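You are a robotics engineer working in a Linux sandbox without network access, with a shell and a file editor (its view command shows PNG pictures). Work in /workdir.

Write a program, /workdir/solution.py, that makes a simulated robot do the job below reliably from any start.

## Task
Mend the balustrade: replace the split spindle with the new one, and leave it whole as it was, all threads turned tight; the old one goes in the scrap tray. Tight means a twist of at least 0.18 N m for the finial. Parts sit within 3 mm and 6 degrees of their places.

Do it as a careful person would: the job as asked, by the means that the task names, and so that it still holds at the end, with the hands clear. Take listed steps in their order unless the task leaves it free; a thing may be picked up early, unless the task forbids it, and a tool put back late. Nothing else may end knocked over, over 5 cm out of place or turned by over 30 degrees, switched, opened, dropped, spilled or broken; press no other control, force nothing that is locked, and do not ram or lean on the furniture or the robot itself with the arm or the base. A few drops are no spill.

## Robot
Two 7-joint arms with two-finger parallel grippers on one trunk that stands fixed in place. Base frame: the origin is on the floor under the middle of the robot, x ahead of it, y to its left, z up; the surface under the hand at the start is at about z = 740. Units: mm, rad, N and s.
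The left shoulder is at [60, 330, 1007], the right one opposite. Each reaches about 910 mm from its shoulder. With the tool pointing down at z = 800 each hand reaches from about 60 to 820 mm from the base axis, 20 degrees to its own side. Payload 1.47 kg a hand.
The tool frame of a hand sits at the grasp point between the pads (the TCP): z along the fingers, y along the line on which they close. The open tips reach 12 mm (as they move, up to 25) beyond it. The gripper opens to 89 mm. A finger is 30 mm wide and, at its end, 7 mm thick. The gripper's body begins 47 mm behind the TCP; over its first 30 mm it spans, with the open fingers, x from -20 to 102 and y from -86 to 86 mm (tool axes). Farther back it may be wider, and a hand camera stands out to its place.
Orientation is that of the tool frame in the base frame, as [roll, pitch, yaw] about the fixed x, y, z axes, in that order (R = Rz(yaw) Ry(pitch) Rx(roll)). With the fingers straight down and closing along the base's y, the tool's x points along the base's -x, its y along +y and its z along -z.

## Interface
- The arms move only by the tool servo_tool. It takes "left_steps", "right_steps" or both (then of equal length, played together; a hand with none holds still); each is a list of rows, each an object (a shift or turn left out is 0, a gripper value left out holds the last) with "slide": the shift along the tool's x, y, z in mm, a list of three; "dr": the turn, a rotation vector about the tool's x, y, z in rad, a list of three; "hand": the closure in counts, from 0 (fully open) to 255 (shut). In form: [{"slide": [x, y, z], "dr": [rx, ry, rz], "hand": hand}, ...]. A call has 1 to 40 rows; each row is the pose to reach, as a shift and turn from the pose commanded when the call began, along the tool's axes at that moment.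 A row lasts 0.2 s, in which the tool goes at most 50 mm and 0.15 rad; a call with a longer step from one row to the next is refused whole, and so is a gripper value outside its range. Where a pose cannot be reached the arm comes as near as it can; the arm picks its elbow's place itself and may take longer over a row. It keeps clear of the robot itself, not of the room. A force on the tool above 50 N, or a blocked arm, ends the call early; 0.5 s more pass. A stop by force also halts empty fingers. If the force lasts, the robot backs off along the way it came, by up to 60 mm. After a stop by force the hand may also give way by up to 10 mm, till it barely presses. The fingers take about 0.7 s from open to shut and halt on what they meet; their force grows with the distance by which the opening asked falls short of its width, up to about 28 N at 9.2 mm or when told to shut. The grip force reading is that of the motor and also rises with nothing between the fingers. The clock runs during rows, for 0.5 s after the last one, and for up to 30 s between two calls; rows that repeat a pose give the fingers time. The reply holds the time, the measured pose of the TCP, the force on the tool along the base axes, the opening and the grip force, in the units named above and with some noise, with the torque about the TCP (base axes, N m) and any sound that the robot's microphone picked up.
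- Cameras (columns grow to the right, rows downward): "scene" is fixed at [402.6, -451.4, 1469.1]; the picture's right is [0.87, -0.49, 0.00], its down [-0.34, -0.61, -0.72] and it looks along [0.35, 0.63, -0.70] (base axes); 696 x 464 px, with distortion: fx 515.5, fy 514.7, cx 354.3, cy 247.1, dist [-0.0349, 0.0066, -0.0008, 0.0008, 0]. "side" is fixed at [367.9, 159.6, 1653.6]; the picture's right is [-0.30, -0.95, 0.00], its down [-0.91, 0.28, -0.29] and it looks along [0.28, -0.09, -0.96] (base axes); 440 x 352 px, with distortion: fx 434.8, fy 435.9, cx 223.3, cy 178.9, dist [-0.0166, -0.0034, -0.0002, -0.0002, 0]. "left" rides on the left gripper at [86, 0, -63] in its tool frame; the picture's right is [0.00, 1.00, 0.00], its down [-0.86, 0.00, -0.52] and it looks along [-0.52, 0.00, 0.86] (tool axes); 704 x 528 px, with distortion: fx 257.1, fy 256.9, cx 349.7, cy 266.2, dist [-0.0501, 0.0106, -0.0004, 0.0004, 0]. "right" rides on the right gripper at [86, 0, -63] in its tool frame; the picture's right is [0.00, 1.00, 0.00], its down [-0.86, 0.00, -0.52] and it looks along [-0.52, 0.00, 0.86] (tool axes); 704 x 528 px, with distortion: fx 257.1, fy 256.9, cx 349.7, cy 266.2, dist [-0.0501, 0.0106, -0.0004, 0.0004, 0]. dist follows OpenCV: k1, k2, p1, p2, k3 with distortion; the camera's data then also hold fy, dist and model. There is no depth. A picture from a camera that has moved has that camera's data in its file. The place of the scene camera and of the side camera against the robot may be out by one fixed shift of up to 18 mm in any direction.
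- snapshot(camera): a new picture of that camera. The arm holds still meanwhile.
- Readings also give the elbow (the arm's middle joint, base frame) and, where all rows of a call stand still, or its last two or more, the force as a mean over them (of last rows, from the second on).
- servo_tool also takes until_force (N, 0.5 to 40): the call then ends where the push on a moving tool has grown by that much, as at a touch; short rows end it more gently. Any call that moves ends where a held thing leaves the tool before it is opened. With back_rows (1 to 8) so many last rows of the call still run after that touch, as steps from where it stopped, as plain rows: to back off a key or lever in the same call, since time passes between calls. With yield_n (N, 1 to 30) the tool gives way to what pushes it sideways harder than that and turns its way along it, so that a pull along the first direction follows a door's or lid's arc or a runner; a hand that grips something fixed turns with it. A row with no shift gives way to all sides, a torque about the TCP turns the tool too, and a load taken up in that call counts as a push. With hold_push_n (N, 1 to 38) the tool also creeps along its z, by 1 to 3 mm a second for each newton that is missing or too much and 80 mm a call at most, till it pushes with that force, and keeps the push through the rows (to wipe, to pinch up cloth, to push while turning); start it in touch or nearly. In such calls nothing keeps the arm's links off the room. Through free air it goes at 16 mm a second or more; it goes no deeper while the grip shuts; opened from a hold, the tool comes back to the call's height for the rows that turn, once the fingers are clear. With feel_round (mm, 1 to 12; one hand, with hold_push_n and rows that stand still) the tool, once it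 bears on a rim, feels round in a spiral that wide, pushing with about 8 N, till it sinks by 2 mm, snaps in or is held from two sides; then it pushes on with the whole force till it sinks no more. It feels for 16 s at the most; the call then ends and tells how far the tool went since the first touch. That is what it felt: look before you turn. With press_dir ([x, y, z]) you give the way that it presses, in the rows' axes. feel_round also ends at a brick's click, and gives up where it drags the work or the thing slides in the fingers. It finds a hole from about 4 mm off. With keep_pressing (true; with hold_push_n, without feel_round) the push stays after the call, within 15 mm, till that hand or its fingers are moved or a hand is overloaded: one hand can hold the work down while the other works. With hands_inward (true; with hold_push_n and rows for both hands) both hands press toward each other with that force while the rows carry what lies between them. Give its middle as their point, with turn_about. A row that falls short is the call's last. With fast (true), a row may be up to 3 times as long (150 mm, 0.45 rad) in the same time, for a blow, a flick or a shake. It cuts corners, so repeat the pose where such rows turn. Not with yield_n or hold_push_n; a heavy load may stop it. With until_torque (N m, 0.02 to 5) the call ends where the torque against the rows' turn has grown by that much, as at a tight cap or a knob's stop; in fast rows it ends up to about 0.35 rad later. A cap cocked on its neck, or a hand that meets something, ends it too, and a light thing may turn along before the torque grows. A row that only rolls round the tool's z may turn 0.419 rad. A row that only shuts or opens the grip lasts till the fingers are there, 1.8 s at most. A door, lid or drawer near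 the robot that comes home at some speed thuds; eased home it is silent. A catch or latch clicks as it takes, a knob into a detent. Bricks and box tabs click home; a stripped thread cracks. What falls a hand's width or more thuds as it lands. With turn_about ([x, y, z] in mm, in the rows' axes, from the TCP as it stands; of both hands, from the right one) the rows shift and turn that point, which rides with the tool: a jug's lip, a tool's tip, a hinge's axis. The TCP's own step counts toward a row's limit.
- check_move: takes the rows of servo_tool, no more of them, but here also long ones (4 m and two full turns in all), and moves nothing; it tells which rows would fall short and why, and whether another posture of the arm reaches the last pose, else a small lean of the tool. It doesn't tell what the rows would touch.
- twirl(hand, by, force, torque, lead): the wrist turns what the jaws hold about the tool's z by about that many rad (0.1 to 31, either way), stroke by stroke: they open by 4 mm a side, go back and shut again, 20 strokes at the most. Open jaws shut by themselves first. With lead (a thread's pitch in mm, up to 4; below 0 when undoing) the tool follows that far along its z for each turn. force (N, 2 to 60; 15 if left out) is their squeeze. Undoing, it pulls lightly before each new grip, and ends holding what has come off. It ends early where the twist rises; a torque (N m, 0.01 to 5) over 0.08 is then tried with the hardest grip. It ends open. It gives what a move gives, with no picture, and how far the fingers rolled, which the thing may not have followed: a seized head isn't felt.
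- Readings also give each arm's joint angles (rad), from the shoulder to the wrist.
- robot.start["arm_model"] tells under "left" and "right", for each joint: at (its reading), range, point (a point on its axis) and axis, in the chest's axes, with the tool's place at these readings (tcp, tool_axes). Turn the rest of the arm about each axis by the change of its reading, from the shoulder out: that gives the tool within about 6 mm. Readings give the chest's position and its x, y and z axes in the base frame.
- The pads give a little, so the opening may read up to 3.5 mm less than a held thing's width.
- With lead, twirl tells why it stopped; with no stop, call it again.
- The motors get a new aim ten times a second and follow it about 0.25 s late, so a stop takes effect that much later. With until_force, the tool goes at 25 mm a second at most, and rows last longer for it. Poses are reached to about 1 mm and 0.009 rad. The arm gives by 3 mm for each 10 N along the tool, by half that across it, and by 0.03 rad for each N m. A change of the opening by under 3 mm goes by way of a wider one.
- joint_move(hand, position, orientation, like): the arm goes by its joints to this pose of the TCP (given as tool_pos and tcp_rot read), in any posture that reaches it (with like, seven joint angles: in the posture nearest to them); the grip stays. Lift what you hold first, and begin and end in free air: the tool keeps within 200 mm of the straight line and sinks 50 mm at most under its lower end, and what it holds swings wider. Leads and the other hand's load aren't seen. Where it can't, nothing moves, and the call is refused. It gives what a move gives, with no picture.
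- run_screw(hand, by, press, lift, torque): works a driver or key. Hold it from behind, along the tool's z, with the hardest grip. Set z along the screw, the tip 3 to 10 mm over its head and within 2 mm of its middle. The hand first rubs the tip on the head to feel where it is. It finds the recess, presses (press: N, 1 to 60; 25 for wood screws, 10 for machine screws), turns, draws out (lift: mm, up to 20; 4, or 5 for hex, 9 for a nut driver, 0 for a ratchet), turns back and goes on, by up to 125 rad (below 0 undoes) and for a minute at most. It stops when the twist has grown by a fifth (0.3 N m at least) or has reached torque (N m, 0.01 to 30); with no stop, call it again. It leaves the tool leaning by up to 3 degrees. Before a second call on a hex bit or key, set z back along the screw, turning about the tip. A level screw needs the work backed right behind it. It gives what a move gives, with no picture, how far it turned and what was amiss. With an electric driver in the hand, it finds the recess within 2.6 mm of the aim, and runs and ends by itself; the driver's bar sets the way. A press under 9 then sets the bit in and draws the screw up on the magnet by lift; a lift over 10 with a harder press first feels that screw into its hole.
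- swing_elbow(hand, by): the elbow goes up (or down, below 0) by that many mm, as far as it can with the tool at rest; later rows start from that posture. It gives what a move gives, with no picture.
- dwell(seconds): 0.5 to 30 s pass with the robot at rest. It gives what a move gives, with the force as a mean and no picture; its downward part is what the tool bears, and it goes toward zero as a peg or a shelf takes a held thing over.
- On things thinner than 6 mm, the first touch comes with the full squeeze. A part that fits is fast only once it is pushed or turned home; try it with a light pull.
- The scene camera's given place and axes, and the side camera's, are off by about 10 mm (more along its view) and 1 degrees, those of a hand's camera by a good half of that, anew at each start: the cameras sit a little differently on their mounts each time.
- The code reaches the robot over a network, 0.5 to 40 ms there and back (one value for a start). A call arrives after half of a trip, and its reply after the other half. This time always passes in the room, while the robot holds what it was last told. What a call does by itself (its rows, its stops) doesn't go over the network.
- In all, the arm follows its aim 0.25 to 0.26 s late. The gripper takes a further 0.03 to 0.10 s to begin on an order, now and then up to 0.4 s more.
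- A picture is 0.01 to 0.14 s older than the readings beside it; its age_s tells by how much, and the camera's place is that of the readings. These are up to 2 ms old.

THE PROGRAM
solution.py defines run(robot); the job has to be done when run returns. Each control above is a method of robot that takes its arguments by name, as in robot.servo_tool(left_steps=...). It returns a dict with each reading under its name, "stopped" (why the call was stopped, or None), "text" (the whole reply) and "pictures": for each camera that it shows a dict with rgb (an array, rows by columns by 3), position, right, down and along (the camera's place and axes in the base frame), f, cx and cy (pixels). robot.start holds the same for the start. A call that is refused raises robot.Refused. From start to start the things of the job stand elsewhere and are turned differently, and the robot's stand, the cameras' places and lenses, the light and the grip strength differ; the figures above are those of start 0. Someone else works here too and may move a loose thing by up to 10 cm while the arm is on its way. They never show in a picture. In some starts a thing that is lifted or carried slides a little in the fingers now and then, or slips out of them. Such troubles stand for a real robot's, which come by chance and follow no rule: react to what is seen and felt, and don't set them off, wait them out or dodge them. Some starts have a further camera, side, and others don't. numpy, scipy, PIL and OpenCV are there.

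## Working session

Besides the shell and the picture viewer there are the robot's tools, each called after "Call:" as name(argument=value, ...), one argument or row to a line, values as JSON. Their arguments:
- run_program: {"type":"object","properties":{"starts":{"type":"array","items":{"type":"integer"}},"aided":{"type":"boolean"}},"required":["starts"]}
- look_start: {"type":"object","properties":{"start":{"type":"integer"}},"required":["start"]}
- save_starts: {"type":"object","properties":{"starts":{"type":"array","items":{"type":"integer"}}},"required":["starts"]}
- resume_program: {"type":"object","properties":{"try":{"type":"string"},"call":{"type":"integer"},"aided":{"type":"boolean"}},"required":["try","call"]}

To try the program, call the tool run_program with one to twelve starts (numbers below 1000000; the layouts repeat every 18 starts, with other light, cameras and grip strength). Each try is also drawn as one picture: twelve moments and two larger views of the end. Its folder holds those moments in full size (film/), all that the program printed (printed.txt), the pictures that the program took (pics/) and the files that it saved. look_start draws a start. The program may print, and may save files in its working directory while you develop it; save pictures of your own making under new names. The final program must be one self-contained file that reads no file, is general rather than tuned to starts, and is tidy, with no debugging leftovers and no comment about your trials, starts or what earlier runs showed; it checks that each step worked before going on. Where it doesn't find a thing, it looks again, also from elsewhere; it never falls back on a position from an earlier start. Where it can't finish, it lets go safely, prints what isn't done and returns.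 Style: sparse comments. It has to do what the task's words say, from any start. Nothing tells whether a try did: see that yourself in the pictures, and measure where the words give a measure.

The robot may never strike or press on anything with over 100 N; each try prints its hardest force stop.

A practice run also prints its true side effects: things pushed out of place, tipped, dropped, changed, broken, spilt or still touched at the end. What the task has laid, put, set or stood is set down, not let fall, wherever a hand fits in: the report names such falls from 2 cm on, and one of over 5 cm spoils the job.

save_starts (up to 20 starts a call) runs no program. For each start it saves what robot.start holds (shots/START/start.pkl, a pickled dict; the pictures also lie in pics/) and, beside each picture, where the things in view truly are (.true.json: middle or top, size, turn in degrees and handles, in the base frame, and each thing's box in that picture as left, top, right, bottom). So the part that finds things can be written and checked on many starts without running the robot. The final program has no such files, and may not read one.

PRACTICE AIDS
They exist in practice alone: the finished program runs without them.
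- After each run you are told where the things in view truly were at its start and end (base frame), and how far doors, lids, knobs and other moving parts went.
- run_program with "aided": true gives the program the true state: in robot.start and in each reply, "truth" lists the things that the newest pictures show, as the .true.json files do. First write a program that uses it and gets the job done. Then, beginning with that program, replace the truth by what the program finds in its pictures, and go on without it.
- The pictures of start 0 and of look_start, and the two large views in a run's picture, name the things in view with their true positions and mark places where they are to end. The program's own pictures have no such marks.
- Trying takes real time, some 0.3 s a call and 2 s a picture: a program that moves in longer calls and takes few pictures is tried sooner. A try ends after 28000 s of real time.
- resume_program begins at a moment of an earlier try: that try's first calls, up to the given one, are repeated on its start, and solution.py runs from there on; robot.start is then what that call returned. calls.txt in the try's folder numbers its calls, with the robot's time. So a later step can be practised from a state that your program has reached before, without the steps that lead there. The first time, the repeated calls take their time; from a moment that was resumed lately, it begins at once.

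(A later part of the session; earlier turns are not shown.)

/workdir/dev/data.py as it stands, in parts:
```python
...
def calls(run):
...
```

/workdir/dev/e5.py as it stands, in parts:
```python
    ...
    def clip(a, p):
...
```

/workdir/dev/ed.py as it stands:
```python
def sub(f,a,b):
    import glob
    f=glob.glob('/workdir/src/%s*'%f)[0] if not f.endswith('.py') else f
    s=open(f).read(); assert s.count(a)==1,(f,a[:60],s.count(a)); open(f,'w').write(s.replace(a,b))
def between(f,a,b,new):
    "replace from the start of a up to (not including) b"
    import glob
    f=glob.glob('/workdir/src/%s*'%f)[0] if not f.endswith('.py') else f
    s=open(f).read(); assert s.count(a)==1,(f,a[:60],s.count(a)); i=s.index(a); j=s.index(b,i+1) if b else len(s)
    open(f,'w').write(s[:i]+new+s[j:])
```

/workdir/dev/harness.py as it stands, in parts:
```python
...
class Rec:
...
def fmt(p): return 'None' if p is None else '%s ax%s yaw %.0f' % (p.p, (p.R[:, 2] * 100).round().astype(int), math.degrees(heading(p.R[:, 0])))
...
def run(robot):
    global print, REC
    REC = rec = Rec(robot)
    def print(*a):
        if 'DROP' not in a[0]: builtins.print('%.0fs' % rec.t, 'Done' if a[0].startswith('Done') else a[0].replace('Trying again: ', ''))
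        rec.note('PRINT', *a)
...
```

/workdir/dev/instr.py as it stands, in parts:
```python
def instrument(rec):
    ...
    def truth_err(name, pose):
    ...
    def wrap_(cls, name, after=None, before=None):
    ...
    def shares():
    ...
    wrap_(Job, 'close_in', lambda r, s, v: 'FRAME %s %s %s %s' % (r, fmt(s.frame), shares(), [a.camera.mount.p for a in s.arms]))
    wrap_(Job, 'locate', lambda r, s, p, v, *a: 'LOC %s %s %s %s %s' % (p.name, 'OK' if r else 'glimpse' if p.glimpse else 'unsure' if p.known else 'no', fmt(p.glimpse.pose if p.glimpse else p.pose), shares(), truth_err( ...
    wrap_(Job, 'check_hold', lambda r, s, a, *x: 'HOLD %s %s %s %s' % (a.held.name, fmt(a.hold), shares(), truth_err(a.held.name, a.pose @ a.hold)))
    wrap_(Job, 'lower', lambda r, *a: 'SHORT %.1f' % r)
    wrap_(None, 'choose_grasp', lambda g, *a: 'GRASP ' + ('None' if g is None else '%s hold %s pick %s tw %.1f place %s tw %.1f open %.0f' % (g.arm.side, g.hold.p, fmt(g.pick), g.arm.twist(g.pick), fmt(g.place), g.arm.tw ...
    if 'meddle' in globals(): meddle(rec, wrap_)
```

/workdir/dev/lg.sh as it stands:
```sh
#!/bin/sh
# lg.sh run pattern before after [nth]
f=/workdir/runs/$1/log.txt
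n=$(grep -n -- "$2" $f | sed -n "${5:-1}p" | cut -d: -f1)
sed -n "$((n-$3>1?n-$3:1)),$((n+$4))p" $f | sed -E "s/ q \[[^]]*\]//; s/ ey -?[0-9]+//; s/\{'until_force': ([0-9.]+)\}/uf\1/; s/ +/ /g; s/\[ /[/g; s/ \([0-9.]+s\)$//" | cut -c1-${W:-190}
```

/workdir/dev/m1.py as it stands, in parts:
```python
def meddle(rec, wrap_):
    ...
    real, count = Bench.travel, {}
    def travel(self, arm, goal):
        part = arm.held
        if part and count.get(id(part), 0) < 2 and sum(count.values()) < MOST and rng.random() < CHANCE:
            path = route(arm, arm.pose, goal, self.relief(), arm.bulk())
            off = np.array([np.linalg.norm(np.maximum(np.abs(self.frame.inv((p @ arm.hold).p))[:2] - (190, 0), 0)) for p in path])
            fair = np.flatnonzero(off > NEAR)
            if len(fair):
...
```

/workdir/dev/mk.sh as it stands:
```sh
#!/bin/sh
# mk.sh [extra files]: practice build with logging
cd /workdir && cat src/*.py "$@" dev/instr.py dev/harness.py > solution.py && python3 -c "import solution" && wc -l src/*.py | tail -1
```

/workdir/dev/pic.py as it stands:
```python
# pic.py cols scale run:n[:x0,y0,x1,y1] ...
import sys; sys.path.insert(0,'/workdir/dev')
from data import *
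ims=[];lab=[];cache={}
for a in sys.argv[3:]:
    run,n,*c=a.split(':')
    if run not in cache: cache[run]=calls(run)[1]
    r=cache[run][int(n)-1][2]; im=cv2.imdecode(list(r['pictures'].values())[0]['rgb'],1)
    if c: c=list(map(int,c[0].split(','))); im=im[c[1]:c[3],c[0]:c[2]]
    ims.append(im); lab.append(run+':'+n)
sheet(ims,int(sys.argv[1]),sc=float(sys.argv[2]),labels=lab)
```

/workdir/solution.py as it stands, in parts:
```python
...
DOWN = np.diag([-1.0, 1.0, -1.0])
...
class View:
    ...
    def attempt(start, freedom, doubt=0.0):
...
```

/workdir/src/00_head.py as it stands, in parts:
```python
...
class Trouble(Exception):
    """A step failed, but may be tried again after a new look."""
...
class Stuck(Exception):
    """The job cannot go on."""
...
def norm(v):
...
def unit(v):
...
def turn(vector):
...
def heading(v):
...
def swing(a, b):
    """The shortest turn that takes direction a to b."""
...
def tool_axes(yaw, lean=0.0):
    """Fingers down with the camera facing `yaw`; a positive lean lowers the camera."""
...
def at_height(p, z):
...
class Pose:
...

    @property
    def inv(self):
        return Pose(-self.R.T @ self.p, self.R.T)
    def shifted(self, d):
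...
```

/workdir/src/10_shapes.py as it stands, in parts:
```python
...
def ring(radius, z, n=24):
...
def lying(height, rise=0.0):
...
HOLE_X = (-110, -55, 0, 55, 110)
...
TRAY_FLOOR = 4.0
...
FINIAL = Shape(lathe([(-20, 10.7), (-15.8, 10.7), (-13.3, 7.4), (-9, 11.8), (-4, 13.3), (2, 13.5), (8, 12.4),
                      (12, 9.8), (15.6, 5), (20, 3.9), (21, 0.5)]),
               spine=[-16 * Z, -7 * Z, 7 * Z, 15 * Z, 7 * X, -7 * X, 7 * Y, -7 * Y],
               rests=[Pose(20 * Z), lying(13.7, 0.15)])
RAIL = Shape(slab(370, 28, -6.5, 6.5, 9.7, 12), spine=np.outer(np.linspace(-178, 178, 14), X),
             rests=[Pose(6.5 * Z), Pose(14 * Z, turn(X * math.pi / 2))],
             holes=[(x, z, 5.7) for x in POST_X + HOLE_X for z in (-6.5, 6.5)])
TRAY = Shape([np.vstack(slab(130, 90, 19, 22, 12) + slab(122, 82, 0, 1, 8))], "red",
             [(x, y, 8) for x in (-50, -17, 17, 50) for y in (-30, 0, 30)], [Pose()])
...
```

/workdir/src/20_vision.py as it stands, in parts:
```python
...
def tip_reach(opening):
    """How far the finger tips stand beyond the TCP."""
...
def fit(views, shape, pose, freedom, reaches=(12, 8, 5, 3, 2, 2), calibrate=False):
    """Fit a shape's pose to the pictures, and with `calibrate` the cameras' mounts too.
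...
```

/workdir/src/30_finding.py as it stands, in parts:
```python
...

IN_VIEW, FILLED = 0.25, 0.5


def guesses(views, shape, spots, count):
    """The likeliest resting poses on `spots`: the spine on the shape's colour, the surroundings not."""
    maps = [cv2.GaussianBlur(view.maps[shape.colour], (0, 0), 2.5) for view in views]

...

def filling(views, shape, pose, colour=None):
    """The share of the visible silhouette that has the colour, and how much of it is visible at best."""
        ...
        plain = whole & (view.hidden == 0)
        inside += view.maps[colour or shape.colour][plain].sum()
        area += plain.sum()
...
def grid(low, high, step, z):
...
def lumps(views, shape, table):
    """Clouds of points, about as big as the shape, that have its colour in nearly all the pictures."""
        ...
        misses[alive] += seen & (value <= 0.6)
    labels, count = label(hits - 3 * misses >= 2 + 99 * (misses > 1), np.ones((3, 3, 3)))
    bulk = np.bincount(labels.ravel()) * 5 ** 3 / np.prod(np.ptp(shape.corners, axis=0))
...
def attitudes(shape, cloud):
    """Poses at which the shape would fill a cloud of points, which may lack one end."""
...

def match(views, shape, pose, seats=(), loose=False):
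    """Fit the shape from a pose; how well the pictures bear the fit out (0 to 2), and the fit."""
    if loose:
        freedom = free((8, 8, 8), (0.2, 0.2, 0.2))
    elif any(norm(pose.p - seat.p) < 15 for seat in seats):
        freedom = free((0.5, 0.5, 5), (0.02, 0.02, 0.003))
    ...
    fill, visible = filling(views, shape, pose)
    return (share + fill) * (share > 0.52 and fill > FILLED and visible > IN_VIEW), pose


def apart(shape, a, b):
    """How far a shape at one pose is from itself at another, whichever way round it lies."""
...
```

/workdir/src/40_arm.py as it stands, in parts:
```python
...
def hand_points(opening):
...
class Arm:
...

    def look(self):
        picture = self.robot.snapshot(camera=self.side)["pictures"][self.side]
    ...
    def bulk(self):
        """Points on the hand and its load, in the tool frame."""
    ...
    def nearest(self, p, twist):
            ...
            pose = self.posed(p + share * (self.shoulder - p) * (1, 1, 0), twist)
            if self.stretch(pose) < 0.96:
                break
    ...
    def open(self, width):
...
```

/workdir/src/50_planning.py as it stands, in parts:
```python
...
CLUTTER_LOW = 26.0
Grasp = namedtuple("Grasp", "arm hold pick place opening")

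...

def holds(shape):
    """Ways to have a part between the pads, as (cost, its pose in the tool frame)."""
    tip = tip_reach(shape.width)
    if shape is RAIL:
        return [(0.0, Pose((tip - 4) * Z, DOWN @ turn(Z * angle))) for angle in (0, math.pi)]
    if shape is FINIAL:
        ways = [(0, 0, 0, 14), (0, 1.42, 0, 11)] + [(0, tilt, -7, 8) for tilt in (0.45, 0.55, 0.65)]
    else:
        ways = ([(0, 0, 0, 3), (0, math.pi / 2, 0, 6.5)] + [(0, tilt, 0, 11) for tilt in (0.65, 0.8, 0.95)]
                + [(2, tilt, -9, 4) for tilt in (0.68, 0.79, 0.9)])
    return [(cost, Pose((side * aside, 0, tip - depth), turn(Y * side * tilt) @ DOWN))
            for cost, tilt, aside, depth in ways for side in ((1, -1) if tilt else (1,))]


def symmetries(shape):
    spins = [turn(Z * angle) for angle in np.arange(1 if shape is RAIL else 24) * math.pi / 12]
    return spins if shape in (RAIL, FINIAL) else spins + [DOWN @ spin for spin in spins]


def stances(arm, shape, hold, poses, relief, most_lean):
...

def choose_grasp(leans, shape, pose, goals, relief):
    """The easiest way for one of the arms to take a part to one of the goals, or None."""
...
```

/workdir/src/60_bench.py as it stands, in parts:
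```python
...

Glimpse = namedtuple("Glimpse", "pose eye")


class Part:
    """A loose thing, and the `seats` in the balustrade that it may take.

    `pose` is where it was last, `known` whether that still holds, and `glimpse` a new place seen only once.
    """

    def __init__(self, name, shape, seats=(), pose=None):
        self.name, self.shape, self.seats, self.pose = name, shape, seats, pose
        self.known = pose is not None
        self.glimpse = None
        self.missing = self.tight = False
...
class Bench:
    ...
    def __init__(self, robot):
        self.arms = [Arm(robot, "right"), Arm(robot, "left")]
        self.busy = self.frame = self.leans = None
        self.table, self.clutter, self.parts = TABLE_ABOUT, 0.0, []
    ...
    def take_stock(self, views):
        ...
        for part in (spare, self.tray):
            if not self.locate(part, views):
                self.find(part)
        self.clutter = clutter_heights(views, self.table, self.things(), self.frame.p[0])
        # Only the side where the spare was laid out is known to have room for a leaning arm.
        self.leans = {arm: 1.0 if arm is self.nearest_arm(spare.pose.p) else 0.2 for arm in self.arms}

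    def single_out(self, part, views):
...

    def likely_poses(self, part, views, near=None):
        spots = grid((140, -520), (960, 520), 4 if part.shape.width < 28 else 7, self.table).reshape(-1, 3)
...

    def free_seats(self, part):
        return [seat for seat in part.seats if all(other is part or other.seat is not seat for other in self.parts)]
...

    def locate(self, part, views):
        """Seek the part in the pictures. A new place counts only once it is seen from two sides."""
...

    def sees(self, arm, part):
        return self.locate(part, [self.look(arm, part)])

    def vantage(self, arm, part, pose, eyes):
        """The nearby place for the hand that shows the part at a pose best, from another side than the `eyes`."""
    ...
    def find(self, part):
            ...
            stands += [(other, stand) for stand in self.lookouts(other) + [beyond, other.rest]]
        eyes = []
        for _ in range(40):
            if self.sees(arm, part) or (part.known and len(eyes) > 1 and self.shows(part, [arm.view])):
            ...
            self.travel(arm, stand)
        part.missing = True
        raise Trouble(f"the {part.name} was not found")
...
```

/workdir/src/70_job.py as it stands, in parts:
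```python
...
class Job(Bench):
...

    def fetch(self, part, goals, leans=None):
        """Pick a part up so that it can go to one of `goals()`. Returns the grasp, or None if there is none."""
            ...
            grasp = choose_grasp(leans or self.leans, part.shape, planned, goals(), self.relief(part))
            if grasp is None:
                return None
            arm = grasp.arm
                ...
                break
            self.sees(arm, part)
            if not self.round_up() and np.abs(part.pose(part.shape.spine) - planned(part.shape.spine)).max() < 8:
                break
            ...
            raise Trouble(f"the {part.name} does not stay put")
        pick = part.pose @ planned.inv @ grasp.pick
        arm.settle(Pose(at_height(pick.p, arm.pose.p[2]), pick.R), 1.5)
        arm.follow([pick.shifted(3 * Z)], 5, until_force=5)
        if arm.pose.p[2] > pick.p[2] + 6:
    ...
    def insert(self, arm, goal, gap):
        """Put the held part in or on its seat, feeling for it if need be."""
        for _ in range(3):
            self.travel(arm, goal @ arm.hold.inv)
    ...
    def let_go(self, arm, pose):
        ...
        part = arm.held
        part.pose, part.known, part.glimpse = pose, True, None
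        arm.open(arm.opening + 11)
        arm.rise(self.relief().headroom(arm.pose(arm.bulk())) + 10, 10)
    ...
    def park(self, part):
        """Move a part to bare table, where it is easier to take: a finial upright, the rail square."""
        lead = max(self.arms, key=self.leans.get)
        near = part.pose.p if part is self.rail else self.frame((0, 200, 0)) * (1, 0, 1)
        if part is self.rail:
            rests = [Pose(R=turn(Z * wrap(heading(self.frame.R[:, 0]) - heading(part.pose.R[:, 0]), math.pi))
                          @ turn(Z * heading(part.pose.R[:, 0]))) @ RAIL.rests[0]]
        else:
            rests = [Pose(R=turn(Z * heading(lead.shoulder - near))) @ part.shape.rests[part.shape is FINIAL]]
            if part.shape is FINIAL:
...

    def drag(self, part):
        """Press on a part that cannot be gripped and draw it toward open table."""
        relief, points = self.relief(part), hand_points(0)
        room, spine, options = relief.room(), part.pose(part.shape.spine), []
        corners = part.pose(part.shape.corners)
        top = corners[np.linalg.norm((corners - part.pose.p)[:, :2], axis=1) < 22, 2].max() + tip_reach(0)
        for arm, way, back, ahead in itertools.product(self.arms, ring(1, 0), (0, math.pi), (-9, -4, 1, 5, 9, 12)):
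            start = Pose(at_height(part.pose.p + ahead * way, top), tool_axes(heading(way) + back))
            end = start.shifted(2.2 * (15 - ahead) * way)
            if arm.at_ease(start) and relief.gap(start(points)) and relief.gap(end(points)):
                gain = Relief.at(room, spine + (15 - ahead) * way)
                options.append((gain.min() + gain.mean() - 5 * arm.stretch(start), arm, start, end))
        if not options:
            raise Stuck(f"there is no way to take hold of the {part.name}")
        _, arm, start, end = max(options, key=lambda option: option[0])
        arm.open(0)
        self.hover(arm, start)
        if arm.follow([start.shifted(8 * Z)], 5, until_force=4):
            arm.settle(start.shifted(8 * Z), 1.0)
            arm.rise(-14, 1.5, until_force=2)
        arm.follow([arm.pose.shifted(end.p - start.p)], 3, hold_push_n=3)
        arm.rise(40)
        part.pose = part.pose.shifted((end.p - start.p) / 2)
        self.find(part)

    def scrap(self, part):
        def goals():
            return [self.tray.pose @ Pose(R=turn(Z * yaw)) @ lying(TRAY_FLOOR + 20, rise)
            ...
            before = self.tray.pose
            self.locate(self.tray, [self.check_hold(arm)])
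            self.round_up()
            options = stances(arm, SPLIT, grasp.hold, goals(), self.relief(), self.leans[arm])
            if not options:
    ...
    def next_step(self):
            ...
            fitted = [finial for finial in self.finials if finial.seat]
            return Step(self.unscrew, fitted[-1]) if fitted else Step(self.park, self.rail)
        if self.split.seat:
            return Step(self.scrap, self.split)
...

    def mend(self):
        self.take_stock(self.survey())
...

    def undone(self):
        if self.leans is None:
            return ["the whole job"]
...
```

```bash
cd /workdir && for r in 9 14; do grep -A16 "STEP drag" runs/016_start$r/log.txt | grep "drag<park\|LOC\|STEP drag" | grep -v "settle<\|open<" | sed -E "s/ q \[[^]]*\]//; s/ ey -?[0-9]+//; s/ +/ /g" | cut -c1-140 | head -14; echo; done
```

```text
STEP drag rail
#266 447s l follow<drag<park<replace {'until_force': 4} [550.8 120.8 784.2] f [ 0. -0.5 0. ] tz 0.03 w 2.1 
#268 450s l follow<rise<drag<park {'until_force': 2} [550.2 119.6 777.7] f [ 0.2 -0.1 0.2] tz 0.01 w 2.1 stopped in row 7 (left hand): the f
#269 453s l follow<drag<park<replace {'hold_push_n': 3} [509.5 119.7 777.8] f [0.5 0.3 2.6] tz 0.0 w 2.1 
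#270 454s l follow<rise<drag<park [508.5 120.2 816.9] f [-0.3 0.5 -0.6] tz 0.0 w 2.1 
LOC rail glimpse [507.5 119.7 746.7] ax[ 0 0 100] yaw 89 [7, 7, 90, 69] ERR [-0.5 -0.3 0.7] true yaw -91.0 tilt 0 (0.5s)
LOC rail OK [508. 119.8 746.7] ax[ 0 0 100] yaw 89 [11, 11, 92, 92] ERR [ 0. -0.2 0.7] true yaw -91.0 tilt 0 (0.4s)

STEP drag split spindle
#211 362s l follow<drag<park<scrap {'until_force': 4} [566.2 28.7 802.9] f [-0.7 0.5 0.8] tz 0.0 w 1.1 stopped in row 7 (left hand): the for
#212 365s l follow<drag<park<scrap {'hold_push_n': 3} [536.3 28.5 793.4] f [0.2 0. 0.7] tz 0.04 w 1.1 
#213 366s l follow<rise<drag<park [536.4 28.7 831.9] f [0.4 0. 0. ] tz 0.03 w 1.1 
LOC split spindle glimpse [567.7 33.4 749.4] ax[-100 9 0] yaw 175 [36, 69, 66, 64] ERR [ 2.7 -0.6 -14.6] true yaw -99.0 tilt 64 (0.3s)
LOC split spindle glimpse [565.8 29.2 749.4] ax[-97 23 0] yaw 167 [30, 68, 66, 65] ERR [ 0.8 -4.8 -14.6] true yaw -99.0 tilt 64 (0.3s)
STEP drag split spindle
#223 382s l follow<drag<park<scrap {'until_force': 4} [568.5 34.4 804.3] f [-0.2 -0.7 0. ] tz 0.0 w 1.1 stopped in row 8 (left hand): the fo
#224 384s l follow<drag<park<scrap {'hold_push_n': 3} [538.5 42.8 794.9] f [ 0.2 1. -0.3] tz -0.03 w 1.1 
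#225 385s l follow<rise<drag<park [539.1 42.3 834.9] f [ 0.2 -0.7 -1.2] tz 0.02 w 1.1 
LOC split spindle glimpse [565.7 35.4 749.4] ax[100 -5 0] yaw -3 [36, 63, 67, 62] ERR [ 2.7 0.4 -14.6] true yaw -100.0 tilt 64 (0.3s)
LOC split spindle glimpse [563.8 29.6 749.4] ax[ 97 -23 0] yaw -13 [27, 38, 58, 57] ERR [ 0.8 -5.4 -14.6] true yaw -100.0 tilt 64 (0.3s)
LOC split spindle glimpse [567.3 34.2 749.4] ax[100 -8 0] yaw -5 [39, 74, 79, 78] ERR [ 4.3 -0.8 -14.6] true yaw -100.0 tilt 64 (0.3s)
STEP drag split spindle
```

```bash
cd /workdir && W=150 dev/lg.sh 016_start6 "^#373" 34 0 | grep -v "check_move\|snapshot\|settle<\|open<" | tail -17; python3 dev/pic.py 3 0.55 016_start6:362 016_start6:366 016_start6:376 016_start6:379 016_start6:383 016_start6:394
```

```text
GRASP None
STEP drag new spindle
#357 470s r follow<travel<travel<hover [534.1 -133.3 813.8] f [-0.4 0. 0.5] tz -0.01 w 1.3 
#358 472s r follow<drag<park<replace uf4 [534.3 -133.7 789.4] f [0.6 -0.8 -0.5] tz 0.03 w 1.3 
#359 474s r follow<rise<drag<park uf2 [533.6 -132.9 782.4] f [0.7 -0.4 0.1] tz 0.04 w 1.4 stopped in row 7 (right hand): the force on the tool changed
#360 477s r follow<drag<park<replace {'hold_push_n': 3} [502.5 -103.2 780.5] f [-0.8 -0.4 2.4] tz 0.0 w 1.4 
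#361 478s r follow<rise<drag<park [504.4 -102.9 819.5] f [-0.2 -1.7 0.3] tz 0.02 w 1.0 
STEP find new spindle
LOC new spindle OK [521.3 -119.9 749.2] ax[-98 20 0] yaw 169 [98, 0, 98, 34]
STEP replace new spindle
GRASP right hold [-9. 0. 21.] pick [513.1 -118.3 770.5] ax[69 -14 -71] yaw -11 tw 4.0 place [588.7 35.1 813.6] ax[71 0 -70] yaw -180 tw 0.7 open 28
#365 483s r follow<travel<travel<fetch [512.2 -119.1 808.7] f [0.6 -0.2 0.3] tz 0.01 w 27.0 
LOC new spindle OK [521.8 -120. 749.2] ax[-98 20 0] yaw 169 [99, 0, 99, 22]
#368 486s r follow<fetch<replace uf5 [513.4 -118.6 773.9] f [0.7 0. -0.3] tz 0.02 w 27.0 
#371 489s r shut<grip<fetch<replace [513. -118.5 770.8] f [-0.7 -0.4 -0.1] tz -0.01 w 17.2 
#372 490s r follow<rise<fetch<replace uf12 [513.9 -117.4 784.4] f [-1.2 -0.2 0.5] tz 0.01 w 17.2 
#373 496s r follow<travel<travel<insert [425.9 -28.8 816.5] f [-0.4 0.4 -0.9] tz -0.02 w 0.0 stopped in row 26 (right hand): the held thing left the t
```

View /workdir/v/a.png

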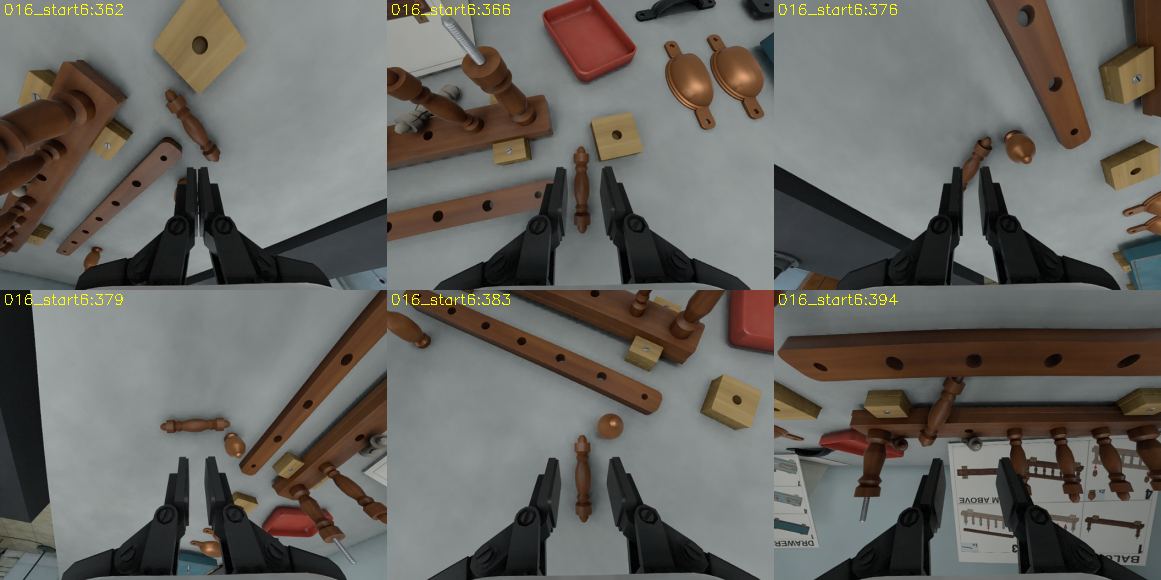

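```bash
cd /workdir && python3 - <<'E'
import sys; sys.path.insert(0,'/workdir/dev')
from lib import *
st,C=calls('016_start6')
def P(r): return Pose(r['right_tool_pos'],Rotation.from_euler('xyz',r['right_tcp_rot']).as_matrix())
pts=hand_points(43)
for n in (390,393):
    p0=P(C[n-2][2]); d=[]
    for row in C[n-1][1]['right_steps']:
        q=(p0@Pose(row['slide'],turn(row['dr'])))(pts)
        d.append(np.hypot(np.maximum(np.hypot(q[:,0]-610,q[:,1]+20)-9,0),np.maximum(q[:,2]-851,0)).min())
    print(n,'least hand-to-spindle distance %.0f mm'%min(d))
E
```

```text
390 least hand-to-spindle distance 31 mm
393 least hand-to-spindle distance 30 mm
```

```bash
cd /workdir && python3 - <<'E'
import sys; sys.path.insert(0,'dev')
from ed import *
sub('30','def apart(','''def lookalikes(shape, pose):
    """Other poses at which the shape looks much the same."""
    if shape is FINIAL:
        foot, yaw = at_height(pose.p, pose(shape.corners)[:, 2].min()), heading(pose.R[:, 2])
        return ([Pose(foot) @ shape.rests[0]]
                + [Pose(foot, turn(Z * (yaw + k * math.pi / 2))) @ shape.rests[1] for k in range(4)])
    return [pose @ Pose(x * X) for x in HOLE_X if x and shape is RAIL]


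def best_match(views, shape, poses, seats=(), loose=False):
    best = max((match(views, shape, pose, seats, loose) for pose in poses), key=lambda m: m.score, default=NO_MATCH)
    if best.score and not near_seat(best.pose, seats):
        for pose in lookalikes(shape, best.pose):
            other = match(views, shape, pose, (), loose)
            if other.score > best.score + 0.025:
                best = other
    return best


def trued(shape, pose):
    """The pose made upright if it nearly is; else a round part is rolled till its y axis is level."""
    axis = pose.R[:, 2]
    level = Pose(pose.p, swing(axis, math.copysign(1, axis[2]) * Z) @ pose.R)
    if np.abs(level(shape.corners) - pose(shape.corners)).max() < 2.5:
        return level
    return pose if shape is RAIL else Pose(pose.p, turn(Z * heading(axis)) @ lying(0, math.asin(axis[2])).R)


def apart(''')
sub('30','def match(','''def near_seat(pose, seats):
    return any(norm(pose.p - seat.p) < 15 for seat in seats)


def match(''')
sub('30','    elif any(norm(pose.p - seat.p) < 15 for seat in seats):','    elif near_seat(pose, seats):')
sub('30','return (share + fill) * (share > 0.52 and fill > FILLED and visible > IN_VIEW), pose','return Match((share + fill) * (share > 0.52 and fill > FILLED and visible > IN_VIEW), pose)')
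sub('30','"""Fit the shape from a pose; how well the pictures bear the fit out (0 to 2), and the fit."""','"""Fit the shape from a pose; the score (0 to 2) tells how well the pictures bear the fit out."""')
sub('30','IN_VIEW, FILLED = 0.25, 0.5\n','IN_VIEW, FILLED = 0.25, 0.5\nMatch = namedtuple("Match", "score pose")\nNO_MATCH = Match(0.0, None)\n')
sub('30','label(hits - 3 * misses >= 2 + 99 * (misses > 1), np','label((misses < 2) & (hits >= 2 + 3 * misses), np')
sub('30','def filling(views, shape, pose, colour=None)','def filling(views, shape, pose)')
sub('30','view.maps[colour or shape.colour]','view.maps[shape.colour]')

between('60','Glimpse = ','    @property\n    def upright','''class Part:
    """A loose thing: the `seats` in the balustrade that it may take, and its last `pose`, if still `known`."""

    def __init__(self, name, shape, seats=(), pose=None):
        self.name, self.shape, self.seats, self.pose = name, shape, seats, pose
        self.known = pose is not None
        self.missing = self.tight = False
        self.tries, self.tried = 0, []

''')
sub('60','''        path = route(arm, arm.pose, goal, self.relief(), arm.bulk())
        if not arm.follow(path) or norm(arm.pose.p - path[-1].p) > 15:''','''        if not arm.follow(route(arm, arm.pose, goal, self.relief(), arm.bulk())):''')
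sub('60','''    def travel(self, arm, goal):
        """Bring the hand above the goal, with the other arm out of the way."""
        if self.busy is not arm:
            self.withdraw()
        self.busy = arm
''','''    def engage(self, arm):
        """Give one arm the work to itself."""
        if self.busy is not arm:
            self.withdraw()
        self.busy = arm

    def travel(self, arm, goal):
        """Bring the hand above the goal."""
        self.engage(arm)
''')
sub('60','''            if not self.locate(part, views):
                self.find(part)
''','''            found = best_match(self.single_out(part, views), part.shape, self.likely_poses(part, views))
            part.pose, part.known = found.pose, found.score > 0
        self.round_up()
''')
sub('60','''        # Only the side where the spare was laid out is known to have room for a leaning arm.
        self.leans = {arm: 1.0 if arm is self.nearest_arm(spare.pose.p) else 0.2 for arm in self.arms}
''','''        self.lead = self.nearest_arm(spare.pose.p)
''')
sub('60','self.frame = self.leans = None','self.frame = self.lead = None')
between('60','    def likely_poses','    def free_seats','''    def likely_poses(self, part, views):
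        spots = grid((140, -520), (960, 520), 4 if part.shape.width < 28 else 7, self.table).reshape(-1, 3)
        height = Relief.at(self.relief(part).heights(), spots)
        spots[:, 2] += np.where(height <= TRAY_FLOOR + 1, height, 0)
        return self.free_seats(part) + guesses(views, part.shape, spots[height < 45], 10)

''')
between('60','    def locate(self','    def look(self','''    def track(self, part, view):
        """Refit a part at its place; True if it is there. It stays known if the picture cannot tell."""
        shown = self.shows(part, [view])
        if shown is None:
            return False
        score, pose = best_match([view], part.shape, [part.pose], part.seats)
        if score and apart(part.shape, pose, part.pose) < 9:
            part.pose = pose
            return True
        part.known = shown and not score
        return False

    def search(self, part, views):
        """Seek a part anywhere. The match has a score only if pictures from two sides agree on it."""
        shape = part.shape
        self.single_out(part, views)
        glimpse = best_match(views[-1:], shape, self.likely_poses(part, views[-1:]), part.seats)
        best = Match(0.0, glimpse.pose) if glimpse.score > 1.25 else NO_MATCH
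        leads = [([best.pose], False), ([best.pose], shape is not TRAY)] if best.pose else []
        if len(views) > 2 and shape is not TRAY:
            clouds = sorted(lumps(views, shape, self.table), key=lambda cloud: norm(cloud.mean(0) - views[-1].tool.p))
            leads += [(attitudes(shape, cloud), True) for cloud in clouds[:4]]
        for poses, loose in leads:
            witnesses = [view for view in views if filling([view], shape, poses[0])[1] > IN_VIEW][-3:]
            eyes = [unit(view.pose.p - poses[0].p) for view in witnesses]
            if any(norm(eye - eyes[-1]) > 0.3 for eye in eyes):
                found = best_match(witnesses, shape, poses, part.seats, loose)
                if found.score > best.score + 0.04:
                    best = Match(found.score, trued(shape, found.pose))
        return best

''')
between('60','    def sees(self','    def vantage','')
between('60','''        eyes = []
        for _ in range(40):''','''        part.missing = True''','''        views, chased = [], []
        for _ in range(36):
            views.append(self.look(arm, part))
            if part.known and self.track(part, views[-1]):
                return
            score, pose = NO_MATCH if part.known and len(views) < 3 else self.search(part, views[-6:])
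            if part.known and not score:
                pose = part.pose
            # The more close looks a place has had, the less good a fit is asked for.
            looks = sum(norm(pose.p - p) < 50 for p in chased) if pose else 0
            if score > 1.75 - 0.12 * looks or (part.known and looks > 2 and self.shows(part, views)):
                part.pose, part.known, part.missing = pose, True, False
                return
            part.known &= len(views) < 4
            if pose and looks < 4:
                chased.append(pose.p)
                if not arm.held and norm((pose.p - arm.shoulder)[:2]) > 640:
                    arm = self.nearest_arm(pose.p)
                stand = self.vantage(arm, part, pose, [view.pose.p for view in views[-3:]])
            elif stands:
                arm, stand = stands.pop(0)
            else:
                break
            self.travel(arm, stand)
''')
sub('40','if self.stretch(pose) < 0.96:','if self.stretch(pose) < 0.95:')

between('50','def holds(','def symmetries','''def holds(shape):
    """Ways to have a part between the pads, as (cost, its pose in the tool frame)."""
    tip = tip_reach(shape.width)
    if shape is RAIL:
        return [(0.0, Pose((tip - 4) * Z, DOWN @ turn(Z * angle))) for angle in (0, math.pi)]
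    # Each way: cost, tilt from the fingers, place across and up the pads, shift along the part's axis.
    if shape is FINIAL:
        ways = ([(0, 0, 0, 14, 0), (0, 1.42, 0, 11, 0), (0.5, 1.0, -5, 8, 0), (0.5, 1.85, 5, 8, 0)]
                + [(0, tilt, -7, 8, 0) for tilt in (0.45, 0.55, 0.65)])
    else:
        across = ((1.15, -6, 4.5), (1.35, -3, 5), (math.pi / 2, 0, 6.5))
        ways = ([(0, 0, 0, 3, 0)] + [(0, tilt, 0, 11, 0) for tilt in (0.65, 0.8, 0.95)]
                + [(2, tilt, -9, 4, 0) for tilt in (0.68, 0.79, 0.9)]
                + [(0.2 + abs(along) / 20, *way, along) for way in across for along in (0, -31, 31)])
    return [(cost, Pose((side * aside, 0, tip - depth), turn(Y * side * tilt) @ DOWN) @ Pose(along * Z))
            for cost, tilt, aside, depth, along in ways for side in ((1, -1) if tilt else (1,))]


''')
between('50','def choose_grasp',None,'''def grasps(arm, shape, pose, goals, relief, most_lean):
    """The ways in which an arm could take a part to one of the goals."""
    found = []
    for cost, hold in holds(shape):
        picks = stances(arm, shape, hold, [pose], relief, most_lean)[:4]
        places = stances(arm, shape, hold, goals, relief, most_lean)[:4] if picks else []
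        found += [Grasp(cost + a + b, arm, hold, pick, place, shape.width + 8 + 1.1 * gap)
                  for a, pick, gap in picks for b, place, _ in places]
    return found


''')
sub('50','"arm hold pick place opening"','"cost arm hold pick place opening"')

between('70','    def fetch(self','''            if grasp is None:
                return None''','''    def most_lean(self, arm, part):
        """Only the side where the spare was laid out is known to have room for a leaning arm."""
        return 1.0 if arm is self.lead else float(np.clip(0.2 * (part.tries - 1), 0.2, 0.7))

    def plan(self, part, goals, leans):
        """The easiest grasp that is within reach; those like one that has failed come later."""
        def effort(grasp):
            return grasp.cost + sum(norm(grasp.pick.p - pick.p) < 10 and norm(grasp.pick.R - pick.R) < 0.4
                                    for pick in part.tried)

        relief = self.relief(part)
        leans = leans or {arm: self.most_lean(arm, part) for arm in self.arms}
        options = [grasp for arm in leans for grasp in grasps(arm, part.shape, part.pose, goals, relief, leans[arm])]
        for grasp in sorted(options, key=effort)[:25]:
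            arm, points = grasp.arm, np.vstack([hand_points(grasp.opening), grasp.hold(part.shape.corners)])
            self.engage(arm)
            if arm.reaches(route(arm, arm.pose, grasp.pick, relief, points) + [grasp.pick],
                           route(arm, grasp.pick, grasp.place, relief, points) + [grasp.place]):
                return grasp
        return None

    def fetch(self, part, goals, leans=None):
        """Pick a part up so that it can go to one of `goals()`. Returns the grasp, or None if there is none."""
        for _ in range(6):
            planned = part.pose
            grasp = self.plan(part, goals(), leans)
''')
sub('70','''            self.sees(arm, part)
''','''            self.track(part, self.look(arm, part))
''')
sub('70','''        pick = part.pose @ planned.inv @ grasp.pick
''','''        pick = part.pose @ planned.inv @ grasp.pick
        part.tried.append(pick)
''')
sub('70','''        part.pose, part.known, part.glimpse = pose, True, None
''','''        part.pose, part.known, part.tries, part.tried = pose, True, 0, []
''')
sub('70','''        """Put the held part in or on its seat, feeling for it if need be."""
''','''        """Put the held part in or on its seat, coming from open table and feeling for it if need be."""
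        along, across, _ = self.frame.R.T @ ((arm.pose @ arm.hold).p - goal.p)
        if abs(along) > 80:
            self.travel(arm, goal.shifted(math.copysign(90, across) * self.frame.R[:, 1]) @ arm.hold.inv)
''')
sub('70','''        lead = max(self.arms, key=self.leans.get)
''','')
sub('70','heading(lead.shoulder','heading(self.lead.shoulder')
between('70','    def drag(self','    def scrap(self','''    def drag(self, part):
        """Press on a part that cannot be gripped and draw it toward open table."""
        relief, points = self.relief(part), hand_points(0)
        room, spine, options = relief.room(), part.pose(part.shape.spine), []
        top = Relief(self.table, [(part.shape, part.pose)]).heights(8)
        axis = part.pose.R[:, 0 if part is self.rail else 2]
        for arm, way, back, ahead in itertools.product(self.arms, ring(1, 0), (0, math.pi), (-9, -4, 1, 5, 9, 12)):
            p = at_height(part.pose.p + ahead * way, self.table + Relief.at(top, part.pose.p) + tip_reach(0))
            start = Pose(p, tool_axes(heading(way) + back))
            end = start.shifted(2.2 * (15 - ahead) * way)
            if not part.seat and arm.at_ease(start) and relief.gap(start(points)) and relief.gap(end(points)):
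                gain = Relief.at(room, spine + (15 - ahead) * way)
                worth = gain.min() + gain.mean() - 15 * abs(way @ axis) - 0.3 * ahead - 5 * arm.stretch(start)
                options.append((worth, arm, start, end))
        if not options:
            raise Trouble(f"there is no way to take hold of the {part.name}")
        _, arm, start, end = max(options, key=lambda option: option[0])
        arm.open(0)
        self.hover(arm, start)
        if arm.follow([start.shifted(8 * Z)], 5, until_force=4):
            arm.settle(start.shifted(8 * Z), 1.0)
            arm.rise(-14, 1.5, until_force=2)
        arm.follow([arm.pose.shifted(end.p - start.p)], 3, hold_push_n=3)
        arm.rise(40)
        part.known = False

''')
sub('70','self.locate(self.tray, [self.check_hold(arm)])','self.track(self.tray, self.check_hold(arm))')
sub('70','self.relief(), self.leans[arm])','self.relief(), self.most_lean(arm, part))')
sub('70','''        if part is self.rail:
            seat = Pose(seat.p, seat.R * np.where(np.diag(seat.R.T @ part.pose.R) < 0, -1, 1))
            seat.R[:, 1] = np.cross(seat.R[:, 2], seat.R[:, 0])
''','''        if part is self.rail and seat.R[:, 0] @ part.pose.R[:, 0] < 0:
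            seat = seat @ Pose(R=turn(Z * math.pi))
''')
sub('70','''            return Step(self.unscrew, fitted[-1]) if fitted else Step(self.park, self.rail)
''','''            if fitted:
                return Step(self.unscrew, fitted[-1])
            return Step(self.park if loose else self.replace, self.rail)
''')
between('70','    def mend(self','    def undone','''    def attempt(self, action, part):
        part.tries += 5 if part.missing else 1
        if part.tries > 10:
            raise Stuck(f"the {part.name} could not be {'found' if part.missing else 'handled'}")
        return self.find(part) if part.missing else action(part)

    def mend(self):
        self.take_stock(self.survey())
        upset = False
        for _ in range(60):
            try:
                if upset:
                    self.recover()
                    upset = False
                self.round_up()
                step = self.next_step()
                if step:
                    self.attempt(*step)
                elif self.inspect():
                    return
            except Trouble as trouble:
                print(f"Trying again: {trouble}.")
                upset = True
        raise Stuck("too many steps failed")

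''')
sub('70','if self.leans is None','if self.lead is None')

between('dev/instr.py',"    wrap_(Job, 'locate'","    wrap_(Job, 'check_hold'",'''    wrap_(Job, 'track', lambda r, s, p, v: 'TRACK %s %s %s %s %s' % (p.name, 'OK' if r else 'unsure' if p.known else 'gone', fmt(p.pose), shares(), truth_err(p.name, p.pose)))
    wrap_(Job, 'search', lambda r, s, p, v: 'SEARCH %s %.2f %s %s %s' % (p.name, r.score, fmt(r.pose), shares()[2:], truth_err(p.name, r.pose)))
    wrap_(Job, 'take_stock', lambda r, s, v: 'STOCK %s %s %s' % (fmt(s.spindles[-1].pose), fmt(s.tray.pose), shares()))
''')
sub('dev/instr.py',"wrap_(None, 'choose_grasp',","wrap_(Job, 'plan',")
sub('dev/harness.py',"        if 'DROP' not in a[0]: builtins","        said.append(a[0])\n        if 'DROP' not in a[0] and said.count(a[0]) < 3: builtins")
sub('dev/harness.py',"    REC = rec = Rec(robot)\n","    REC = rec = Rec(robot); said = []\n")
E
sh dev/mk.sh dev/m1.py; grep -n "leans\b\|locate\|sees(\|glimpse" src/70_job.py | cut -c1-110
```

```text
 1526 total
22:    def plan(self, part, goals, leans):
29:        leans = leans or {arm: self.most_lean(arm, part) for arm in self.arms}
30:        options = [grasp for arm in leans for grasp in grasps(arm, part.shape, part.pose, goals, relief, le
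39:    def fetch(self, part, goals, leans=None):
43:            grasp = self.plan(part, goals(), leans)
208:        seat, leans = min(self.free_seats(part), key=lambda seat: norm(seat.p - part.pose.p)), None
212:            seat, leans = seat.shifted(THREAD_LENGTH * Z), {self.nearest_arm(seat.p): 0.05}
213:        grasp = self.fetch(part, lambda: [seat], leans)
```

Call:
run_program(
  starts=[0,6,10,11,14,15],
  aided=true,
)

```text
start 0: the program ran to its end; ended at 940 s after 551 calls; force stops 0; side effects: none; picture: runs/017_start0/film.png
truly, at the start (base frame, mm): spindle middle [610.0, 200.0, 805.0], turned -90.0 degrees; spindle middle [610.0, 145.0, 805.0], turned -90.0 degrees; spindle middle [610.0, 90.0, 805.0], turned -90.0 degrees; spindle middle [570.0, -172.0, 793.0], turned -90.0 degrees; spindle middle [610.0, -20.0, 805.0], turned -90.0 degrees; top rail middle [610.0, 90.0, 848.0], turned -90.0 degrees; finial middle [610.0, 255.0, 875.0], turned -90.0 degrees; finial middle [610.0, -75.0, 875.0], turned -90.0 degrees; split spindle middle [610.0, 35.0, 805.0], turned -90.0 degrees; scrap tray top [698.0, 80.0, 744.0], turned 4.0 degrees
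truly, at the end (base frame, mm): spindle middle [610.0, 200.0, 805.0], turned -90.0 degrees; spindle middle [610.0, 145.0, 805.0], turned -90.0 degrees; spindle middle [610.0, 90.0, 805.0], turned -90.0 degrees; spindle middle [610.0, 35.0, 805.0], turned 175.0 degrees; spindle middle [610.0, -20.0, 805.0], turned -90.0 degrees; top rail middle [610.0, 91.0, 848.0], turned -90.0 degrees; finial middle [610.0, 255.0, 875.0], turned -98.0 degrees; finial middle [610.0, -75.0, 875.0], turned -68.0 degrees; split spindle middle [699.0, 88.0, 753.0], turned -148.0 degrees; scrap tray top [698.0, 80.0, 744.0], turned 4.0 degrees; copper cup pull middle [630.0, -290.0, 752.0], turned 0.0 degrees; copper cup pull middle [630.0, -365.0, 752.0], turned 0.0 degrees
276s the finial left the fingers.
940s Done

start 6: the program ran to its end; ended at 790 s after 443 calls; force stops 0; side effects: none; picture: runs/017_start6/film.png
truly, at the start (base frame, mm): spindle middle [610.0, 200.0, 805.0], turned -90.0 degrees; spindle middle [610.0, 145.0, 805.0], turned -90.0 degrees; spindle middle [610.0, 90.0, 805.0], turned -90.0 degrees; spindle middle [570.0, -172.0, 793.0], turned -90.0 degrees; spindle middle [610.0, -20.0, 805.0], turned -90.0 degrees; top rail middle [610.0, 90.0, 848.0], turned -90.0 degrees; finial middle [610.0, 255.0, 875.0], turned -90.0 degrees; finial middle [610.0, -75.0, 875.0], turned -90.0 degrees; split spindle middle [610.0, 35.0, 805.0], turned -90.0 degrees; scrap tray top [726.0, -173.0, 744.0], turned -74.0 degrees; copper cup pull middle [630.0, -290.0, 752.0], turned 0.0 degrees; copper cup pull middle [630.0, -365.0, 752.0], turned 0.0 degrees; leaflet middle [802.0, 212.0, 873.0], turned -84.0 degrees; scrap tray middle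 [726.0, -173.0, 751.0], turned -74.0 degrees
truly, at the end (base frame, mm): spindle middle [610.0, 200.0, 805.0], turned -90.0 degrees; spindle middle [610.0, 145.0, 805.0], turned -90.0 degrees; spindle middle [670.0, 115.0, 749.0], turned -127.0 degrees; spindle middle [546.0, 70.0, 749.0], turned 177.0 degrees; spindle middle [610.0, -20.0, 805.0], turned -90.0 degrees; top rail middle [516.0, 84.0, 746.0], turned -89.0 degrees; finial middle [471.0, 230.0, 760.0], turned -79.0 degrees; finial middle [470.0, -50.0, 760.0], turned -63.0 degrees; split spindle middle [725.0, -172.0, 753.0], turned 135.0 degrees; scrap tray top [726.0, -173.0, 744.0], turned -74.0 degrees; copper cup pull middle [630.0, -290.0, 752.0], turned 0.0 degrees; copper cup pull middle [630.0, -365.0, 752.0], turned 0.0 degrees; scrap tray middle [726.0, -173.0, 751.0], turned -74.0 degrees
790s Stopped: the spindle could not be handled. Not done: five sound spindles in place; rail on; both finials on and tightened.

start 10: the program ran to its end; ended at 4627 s after 2000 calls; force stops 0; side effects: none; picture: runs/017_start10/film.png
truly, at the start (base frame, mm): spindle middle [660.0, 250.0, 805.0], turned -90.0 degrees; spindle middle [660.0, 195.0, 805.0], turned -90.0 degrees; spindle middle [660.0, 140.0, 805.0], turned -90.0 degrees; spindle middle [620.0, -122.0, 793.0], turned -90.0 degrees; spindle middle [660.0, 30.0, 805.0], turned -90.0 degrees; top rail middle [660.0, 140.0, 848.0], turned -90.0 degrees; finial middle [660.0, 305.0, 875.0], turned -90.0 degrees; finial middle [660.0, -25.0, 875.0], turned -90.0 degrees; split spindle middle [660.0, 85.0, 805.0], turned -90.0 degrees; scrap tray top [749.0, -120.0, 744.0], turned -86.0 degrees
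truly, at the end (base frame, mm): spindle middle [660.0, 250.0, 805.0], turned -90.0 degrees; spindle middle [660.0, 195.0, 805.0], turned -90.0 degrees; spindle middle [660.0, 140.0, 805.0], turned -90.0 degrees; spindle middle [660.0, 85.0, 805.0], turned 129.0 degrees; spindle middle [660.0, 30.0, 805.0], turned -89.0 degrees; top rail middle [661.0, 139.0, 848.0], turned -90.0 degrees; finial middle [406.0, 8.0, 754.0], turned -51.0 degrees; finial middle [519.0, 0.0, 760.0], turned -64.0 degrees; split spindle middle [749.0, -120.0, 753.0], turned 108.0 degrees; scrap tray top [749.0, -120.0, 744.0], turned -86.0 degrees; copper cup pull middle [680.0, -240.0, 752.0], turned 0.0 degrees; copper cup pull middle [680.0, -315.0, 752.0], turned 0.0 degrees
1046s the finial does not stay put.
1681s the finial does not stay put.
4627s Stopped: the finial could not be handled. Not done: both finials on and tightened.

start 11: the program ran to its end; ended at 2164 s after 1030 calls; force stops 0; side effects: none; picture: runs/017_start11/film.png
truly, at the start (base frame, mm): spindle middle [610.0, 200.0, 805.0], turned -90.0 degrees; spindle middle [610.0, 145.0, 805.0], turned -90.0 degrees; spindle middle [610.0, 90.0, 805.0], turned -90.0 degrees; spindle middle [570.0, -172.0, 793.0], turned -90.0 degrees; spindle middle [610.0, -20.0, 805.0], turned -90.0 degrees; top rail middle [610.0, 90.0, 848.0], turned -90.0 degrees; finial middle [610.0, 255.0, 875.0], turned -90.0 degrees; finial middle [610.0, -75.0, 875.0], turned -90.0 degrees; split spindle middle [610.0, 35.0, 805.0], turned -90.0 degrees; scrap tray top [479.0, 50.0, 744.0], turned -135.0 degrees; scrap tray middle [479.0, 50.0, 751.0], turned -135.0 degrees
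truly, at the end (base frame, mm): spindle middle [610.0, 200.0, 805.0], turned -90.0 degrees; spindle middle [610.0, 145.0, 805.0], turned -90.0 degrees; spindle middle [610.0, 90.0, 805.0], turned -90.0 degrees; spindle middle [610.0, 35.0, 805.0], turned 118.0 degrees; spindle middle [610.0, -20.0, 805.0], turned -90.0 degrees; top rail middle [611.0, 90.0, 848.0], turned -90.0 degrees; finial middle [502.0, 313.0, 754.0], turned -27.0 degrees; finial middle [450.0, -110.0, 760.0], turned -68.0 degrees; split spindle middle [476.0, 53.0, 753.0], turned 74.0 degrees; scrap tray top [478.0, 50.0, 744.0], turned -135.0 degrees; scrap tray middle [478.0, 50.0, 751.0], turned -135.0 degrees; copper cup pull middle [630.0, -290.0, 752.0], turned 0.0 degrees; copper cup pull middle [630.0, -365.0, 752.0], turned 0.0 degrees
439s the fingers met something above the rail.
926s the finial does not stay put.
1163s the finial does not stay put.
2164s Stopped: the finial could not be handled. Not done: both finials on and tightened.

start 14: the program ran to its end; ended at 1563 s after 878 calls; force stops 0; side effects: none; picture: runs/017_start14/film.png
truly, at the start (base frame, mm): spindle middle [610.0, 200.0, 805.0], turned -90.0 degrees; spindle middle [610.0, 145.0, 805.0], turned -90.0 degrees; spindle middle [610.0, 90.0, 805.0], turned -90.0 degrees; spindle middle [570.0, -172.0, 793.0], turned -90.0 degrees; spindle middle [610.0, -20.0, 805.0], turned -90.0 degrees; top rail middle [610.0, 90.0, 848.0], turned -90.0 degrees; finial middle [610.0, 255.0, 875.0], turned -90.0 degrees; finial middle [610.0, -75.0, 875.0], turned -90.0 degrees; split spindle middle [610.0, 35.0, 805.0], turned -90.0 degrees; scrap tray top [407.0, 58.0, 744.0], turned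 14.0 degrees; scrap tray middle [407.0, 58.0, 751.0], turned 14.0 degrees; copper cup pull middle [630.0, -290.0, 752.0], turned 0.0 degrees; copper cup pull middle [630.0, -365.0, 752.0], turned 0.0 degrees
truly, at the end (base frame, mm): spindle middle [610.0, 200.0, 805.0], turned -90.0 degrees; spindle middle [610.0, 145.0, 805.0], turned -90.0 degrees; spindle middle [610.0, 90.0, 805.0], turned -90.0 degrees; spindle middle [610.0, 36.0, 805.0], turned -95.0 degrees; spindle middle [610.0, -20.0, 805.0], turned -90.0 degrees; top rail middle [526.0, 83.0, 746.0], turned -87.0 degrees; finial middle [470.0, 230.0, 760.0], turned -74.0 degrees; finial middle [581.0, -119.0, 754.0], turned 34.0 degrees; split spindle middle [408.0, 58.0, 753.0], turned -137.0 degrees; scrap tray top [407.0, 58.0, 744.0], turned 14.0 degrees; scrap tray middle [407.0, 58.0, 751.0], turned 14.0 degrees; copper cup pull middle [630.0, -290.0, 752.0], turned 0.0 degrees; copper cup pull middle [630.0, -365.0, 752.0], turned 0.0 degrees; leaflet middle [793.0, 227.0, 873.0], turned -104.0 degrees
614s the rail does not stay put.
696s the rail does not stay put.
1563s Stopped: the rail could not be handled. Not done: rail on; both finials on and tightened.

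start 15: the program ran to its end; ended at 887 s after 543 calls; force stops 0; side effects: none; picture: runs/017_start15/film.png
truly, at the start (base frame, mm): spindle middle [610.0, 200.0, 805.0], turned -90.0 degrees; spindle middle [610.0, 145.0, 805.0], turned -90.0 degrees; spindle middle [610.0, 90.0, 805.0], turned -90.0 degrees; spindle middle [570.0, -172.0, 793.0], turned -90.0 degrees; spindle middle [610.0, -20.0, 805.0], turned -90.0 degrees; top rail middle [610.0, 90.0, 848.0], turned -90.0 degrees; finial middle [610.0, 255.0, 875.0], turned -90.0 degrees; finial middle [610.0, -75.0, 875.0], turned -90.0 degrees; split spindle middle [610.0, 35.0, 805.0], turned -90.0 degrees; scrap tray top [686.0, -148.0, 744.0], turned -59.0 degrees; copper cup pull middle [630.0, -290.0, 752.0], turned 0.0 degrees; scrap tray middle [686.0, -148.0, 751.0], turned -59.0 degrees; copper cup pull middle [630.0, -365.0, 752.0], turned 0.0 degrees
truly, at the end (base frame, mm): spindle middle [610.0, 200.0, 805.0], turned -90.0 degrees; spindle middle [610.0, 145.0, 805.0], turned -90.0 degrees; spindle middle [610.0, 90.0, 805.0], turned -90.0 degrees; spindle middle [610.0, 35.0, 805.0], turned -15.0 degrees; spindle middle [610.0, -20.0, 805.0], turned -90.0 degrees; top rail middle [610.0, 89.0, 848.0], turned -90.0 degrees; finial middle [610.0, 255.0, 875.0], turned -98.0 degrees; finial middle [610.0, -75.0, 875.0], turned 176.0 degrees; split spindle middle [683.0, -147.0, 753.0], turned 137.0 degrees; scrap tray top [686.0, -148.0, 744.0], turned -59.0 degrees; copper cup pull middle [630.0, -290.0, 752.0], turned 0.0 degrees; copper cup pull middle [630.0, -365.0, 752.0], turned 0.0 degrees; scrap tray middle [686.0, -148.0, 751.0], turned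 -59.0 degrees
887s Done
```

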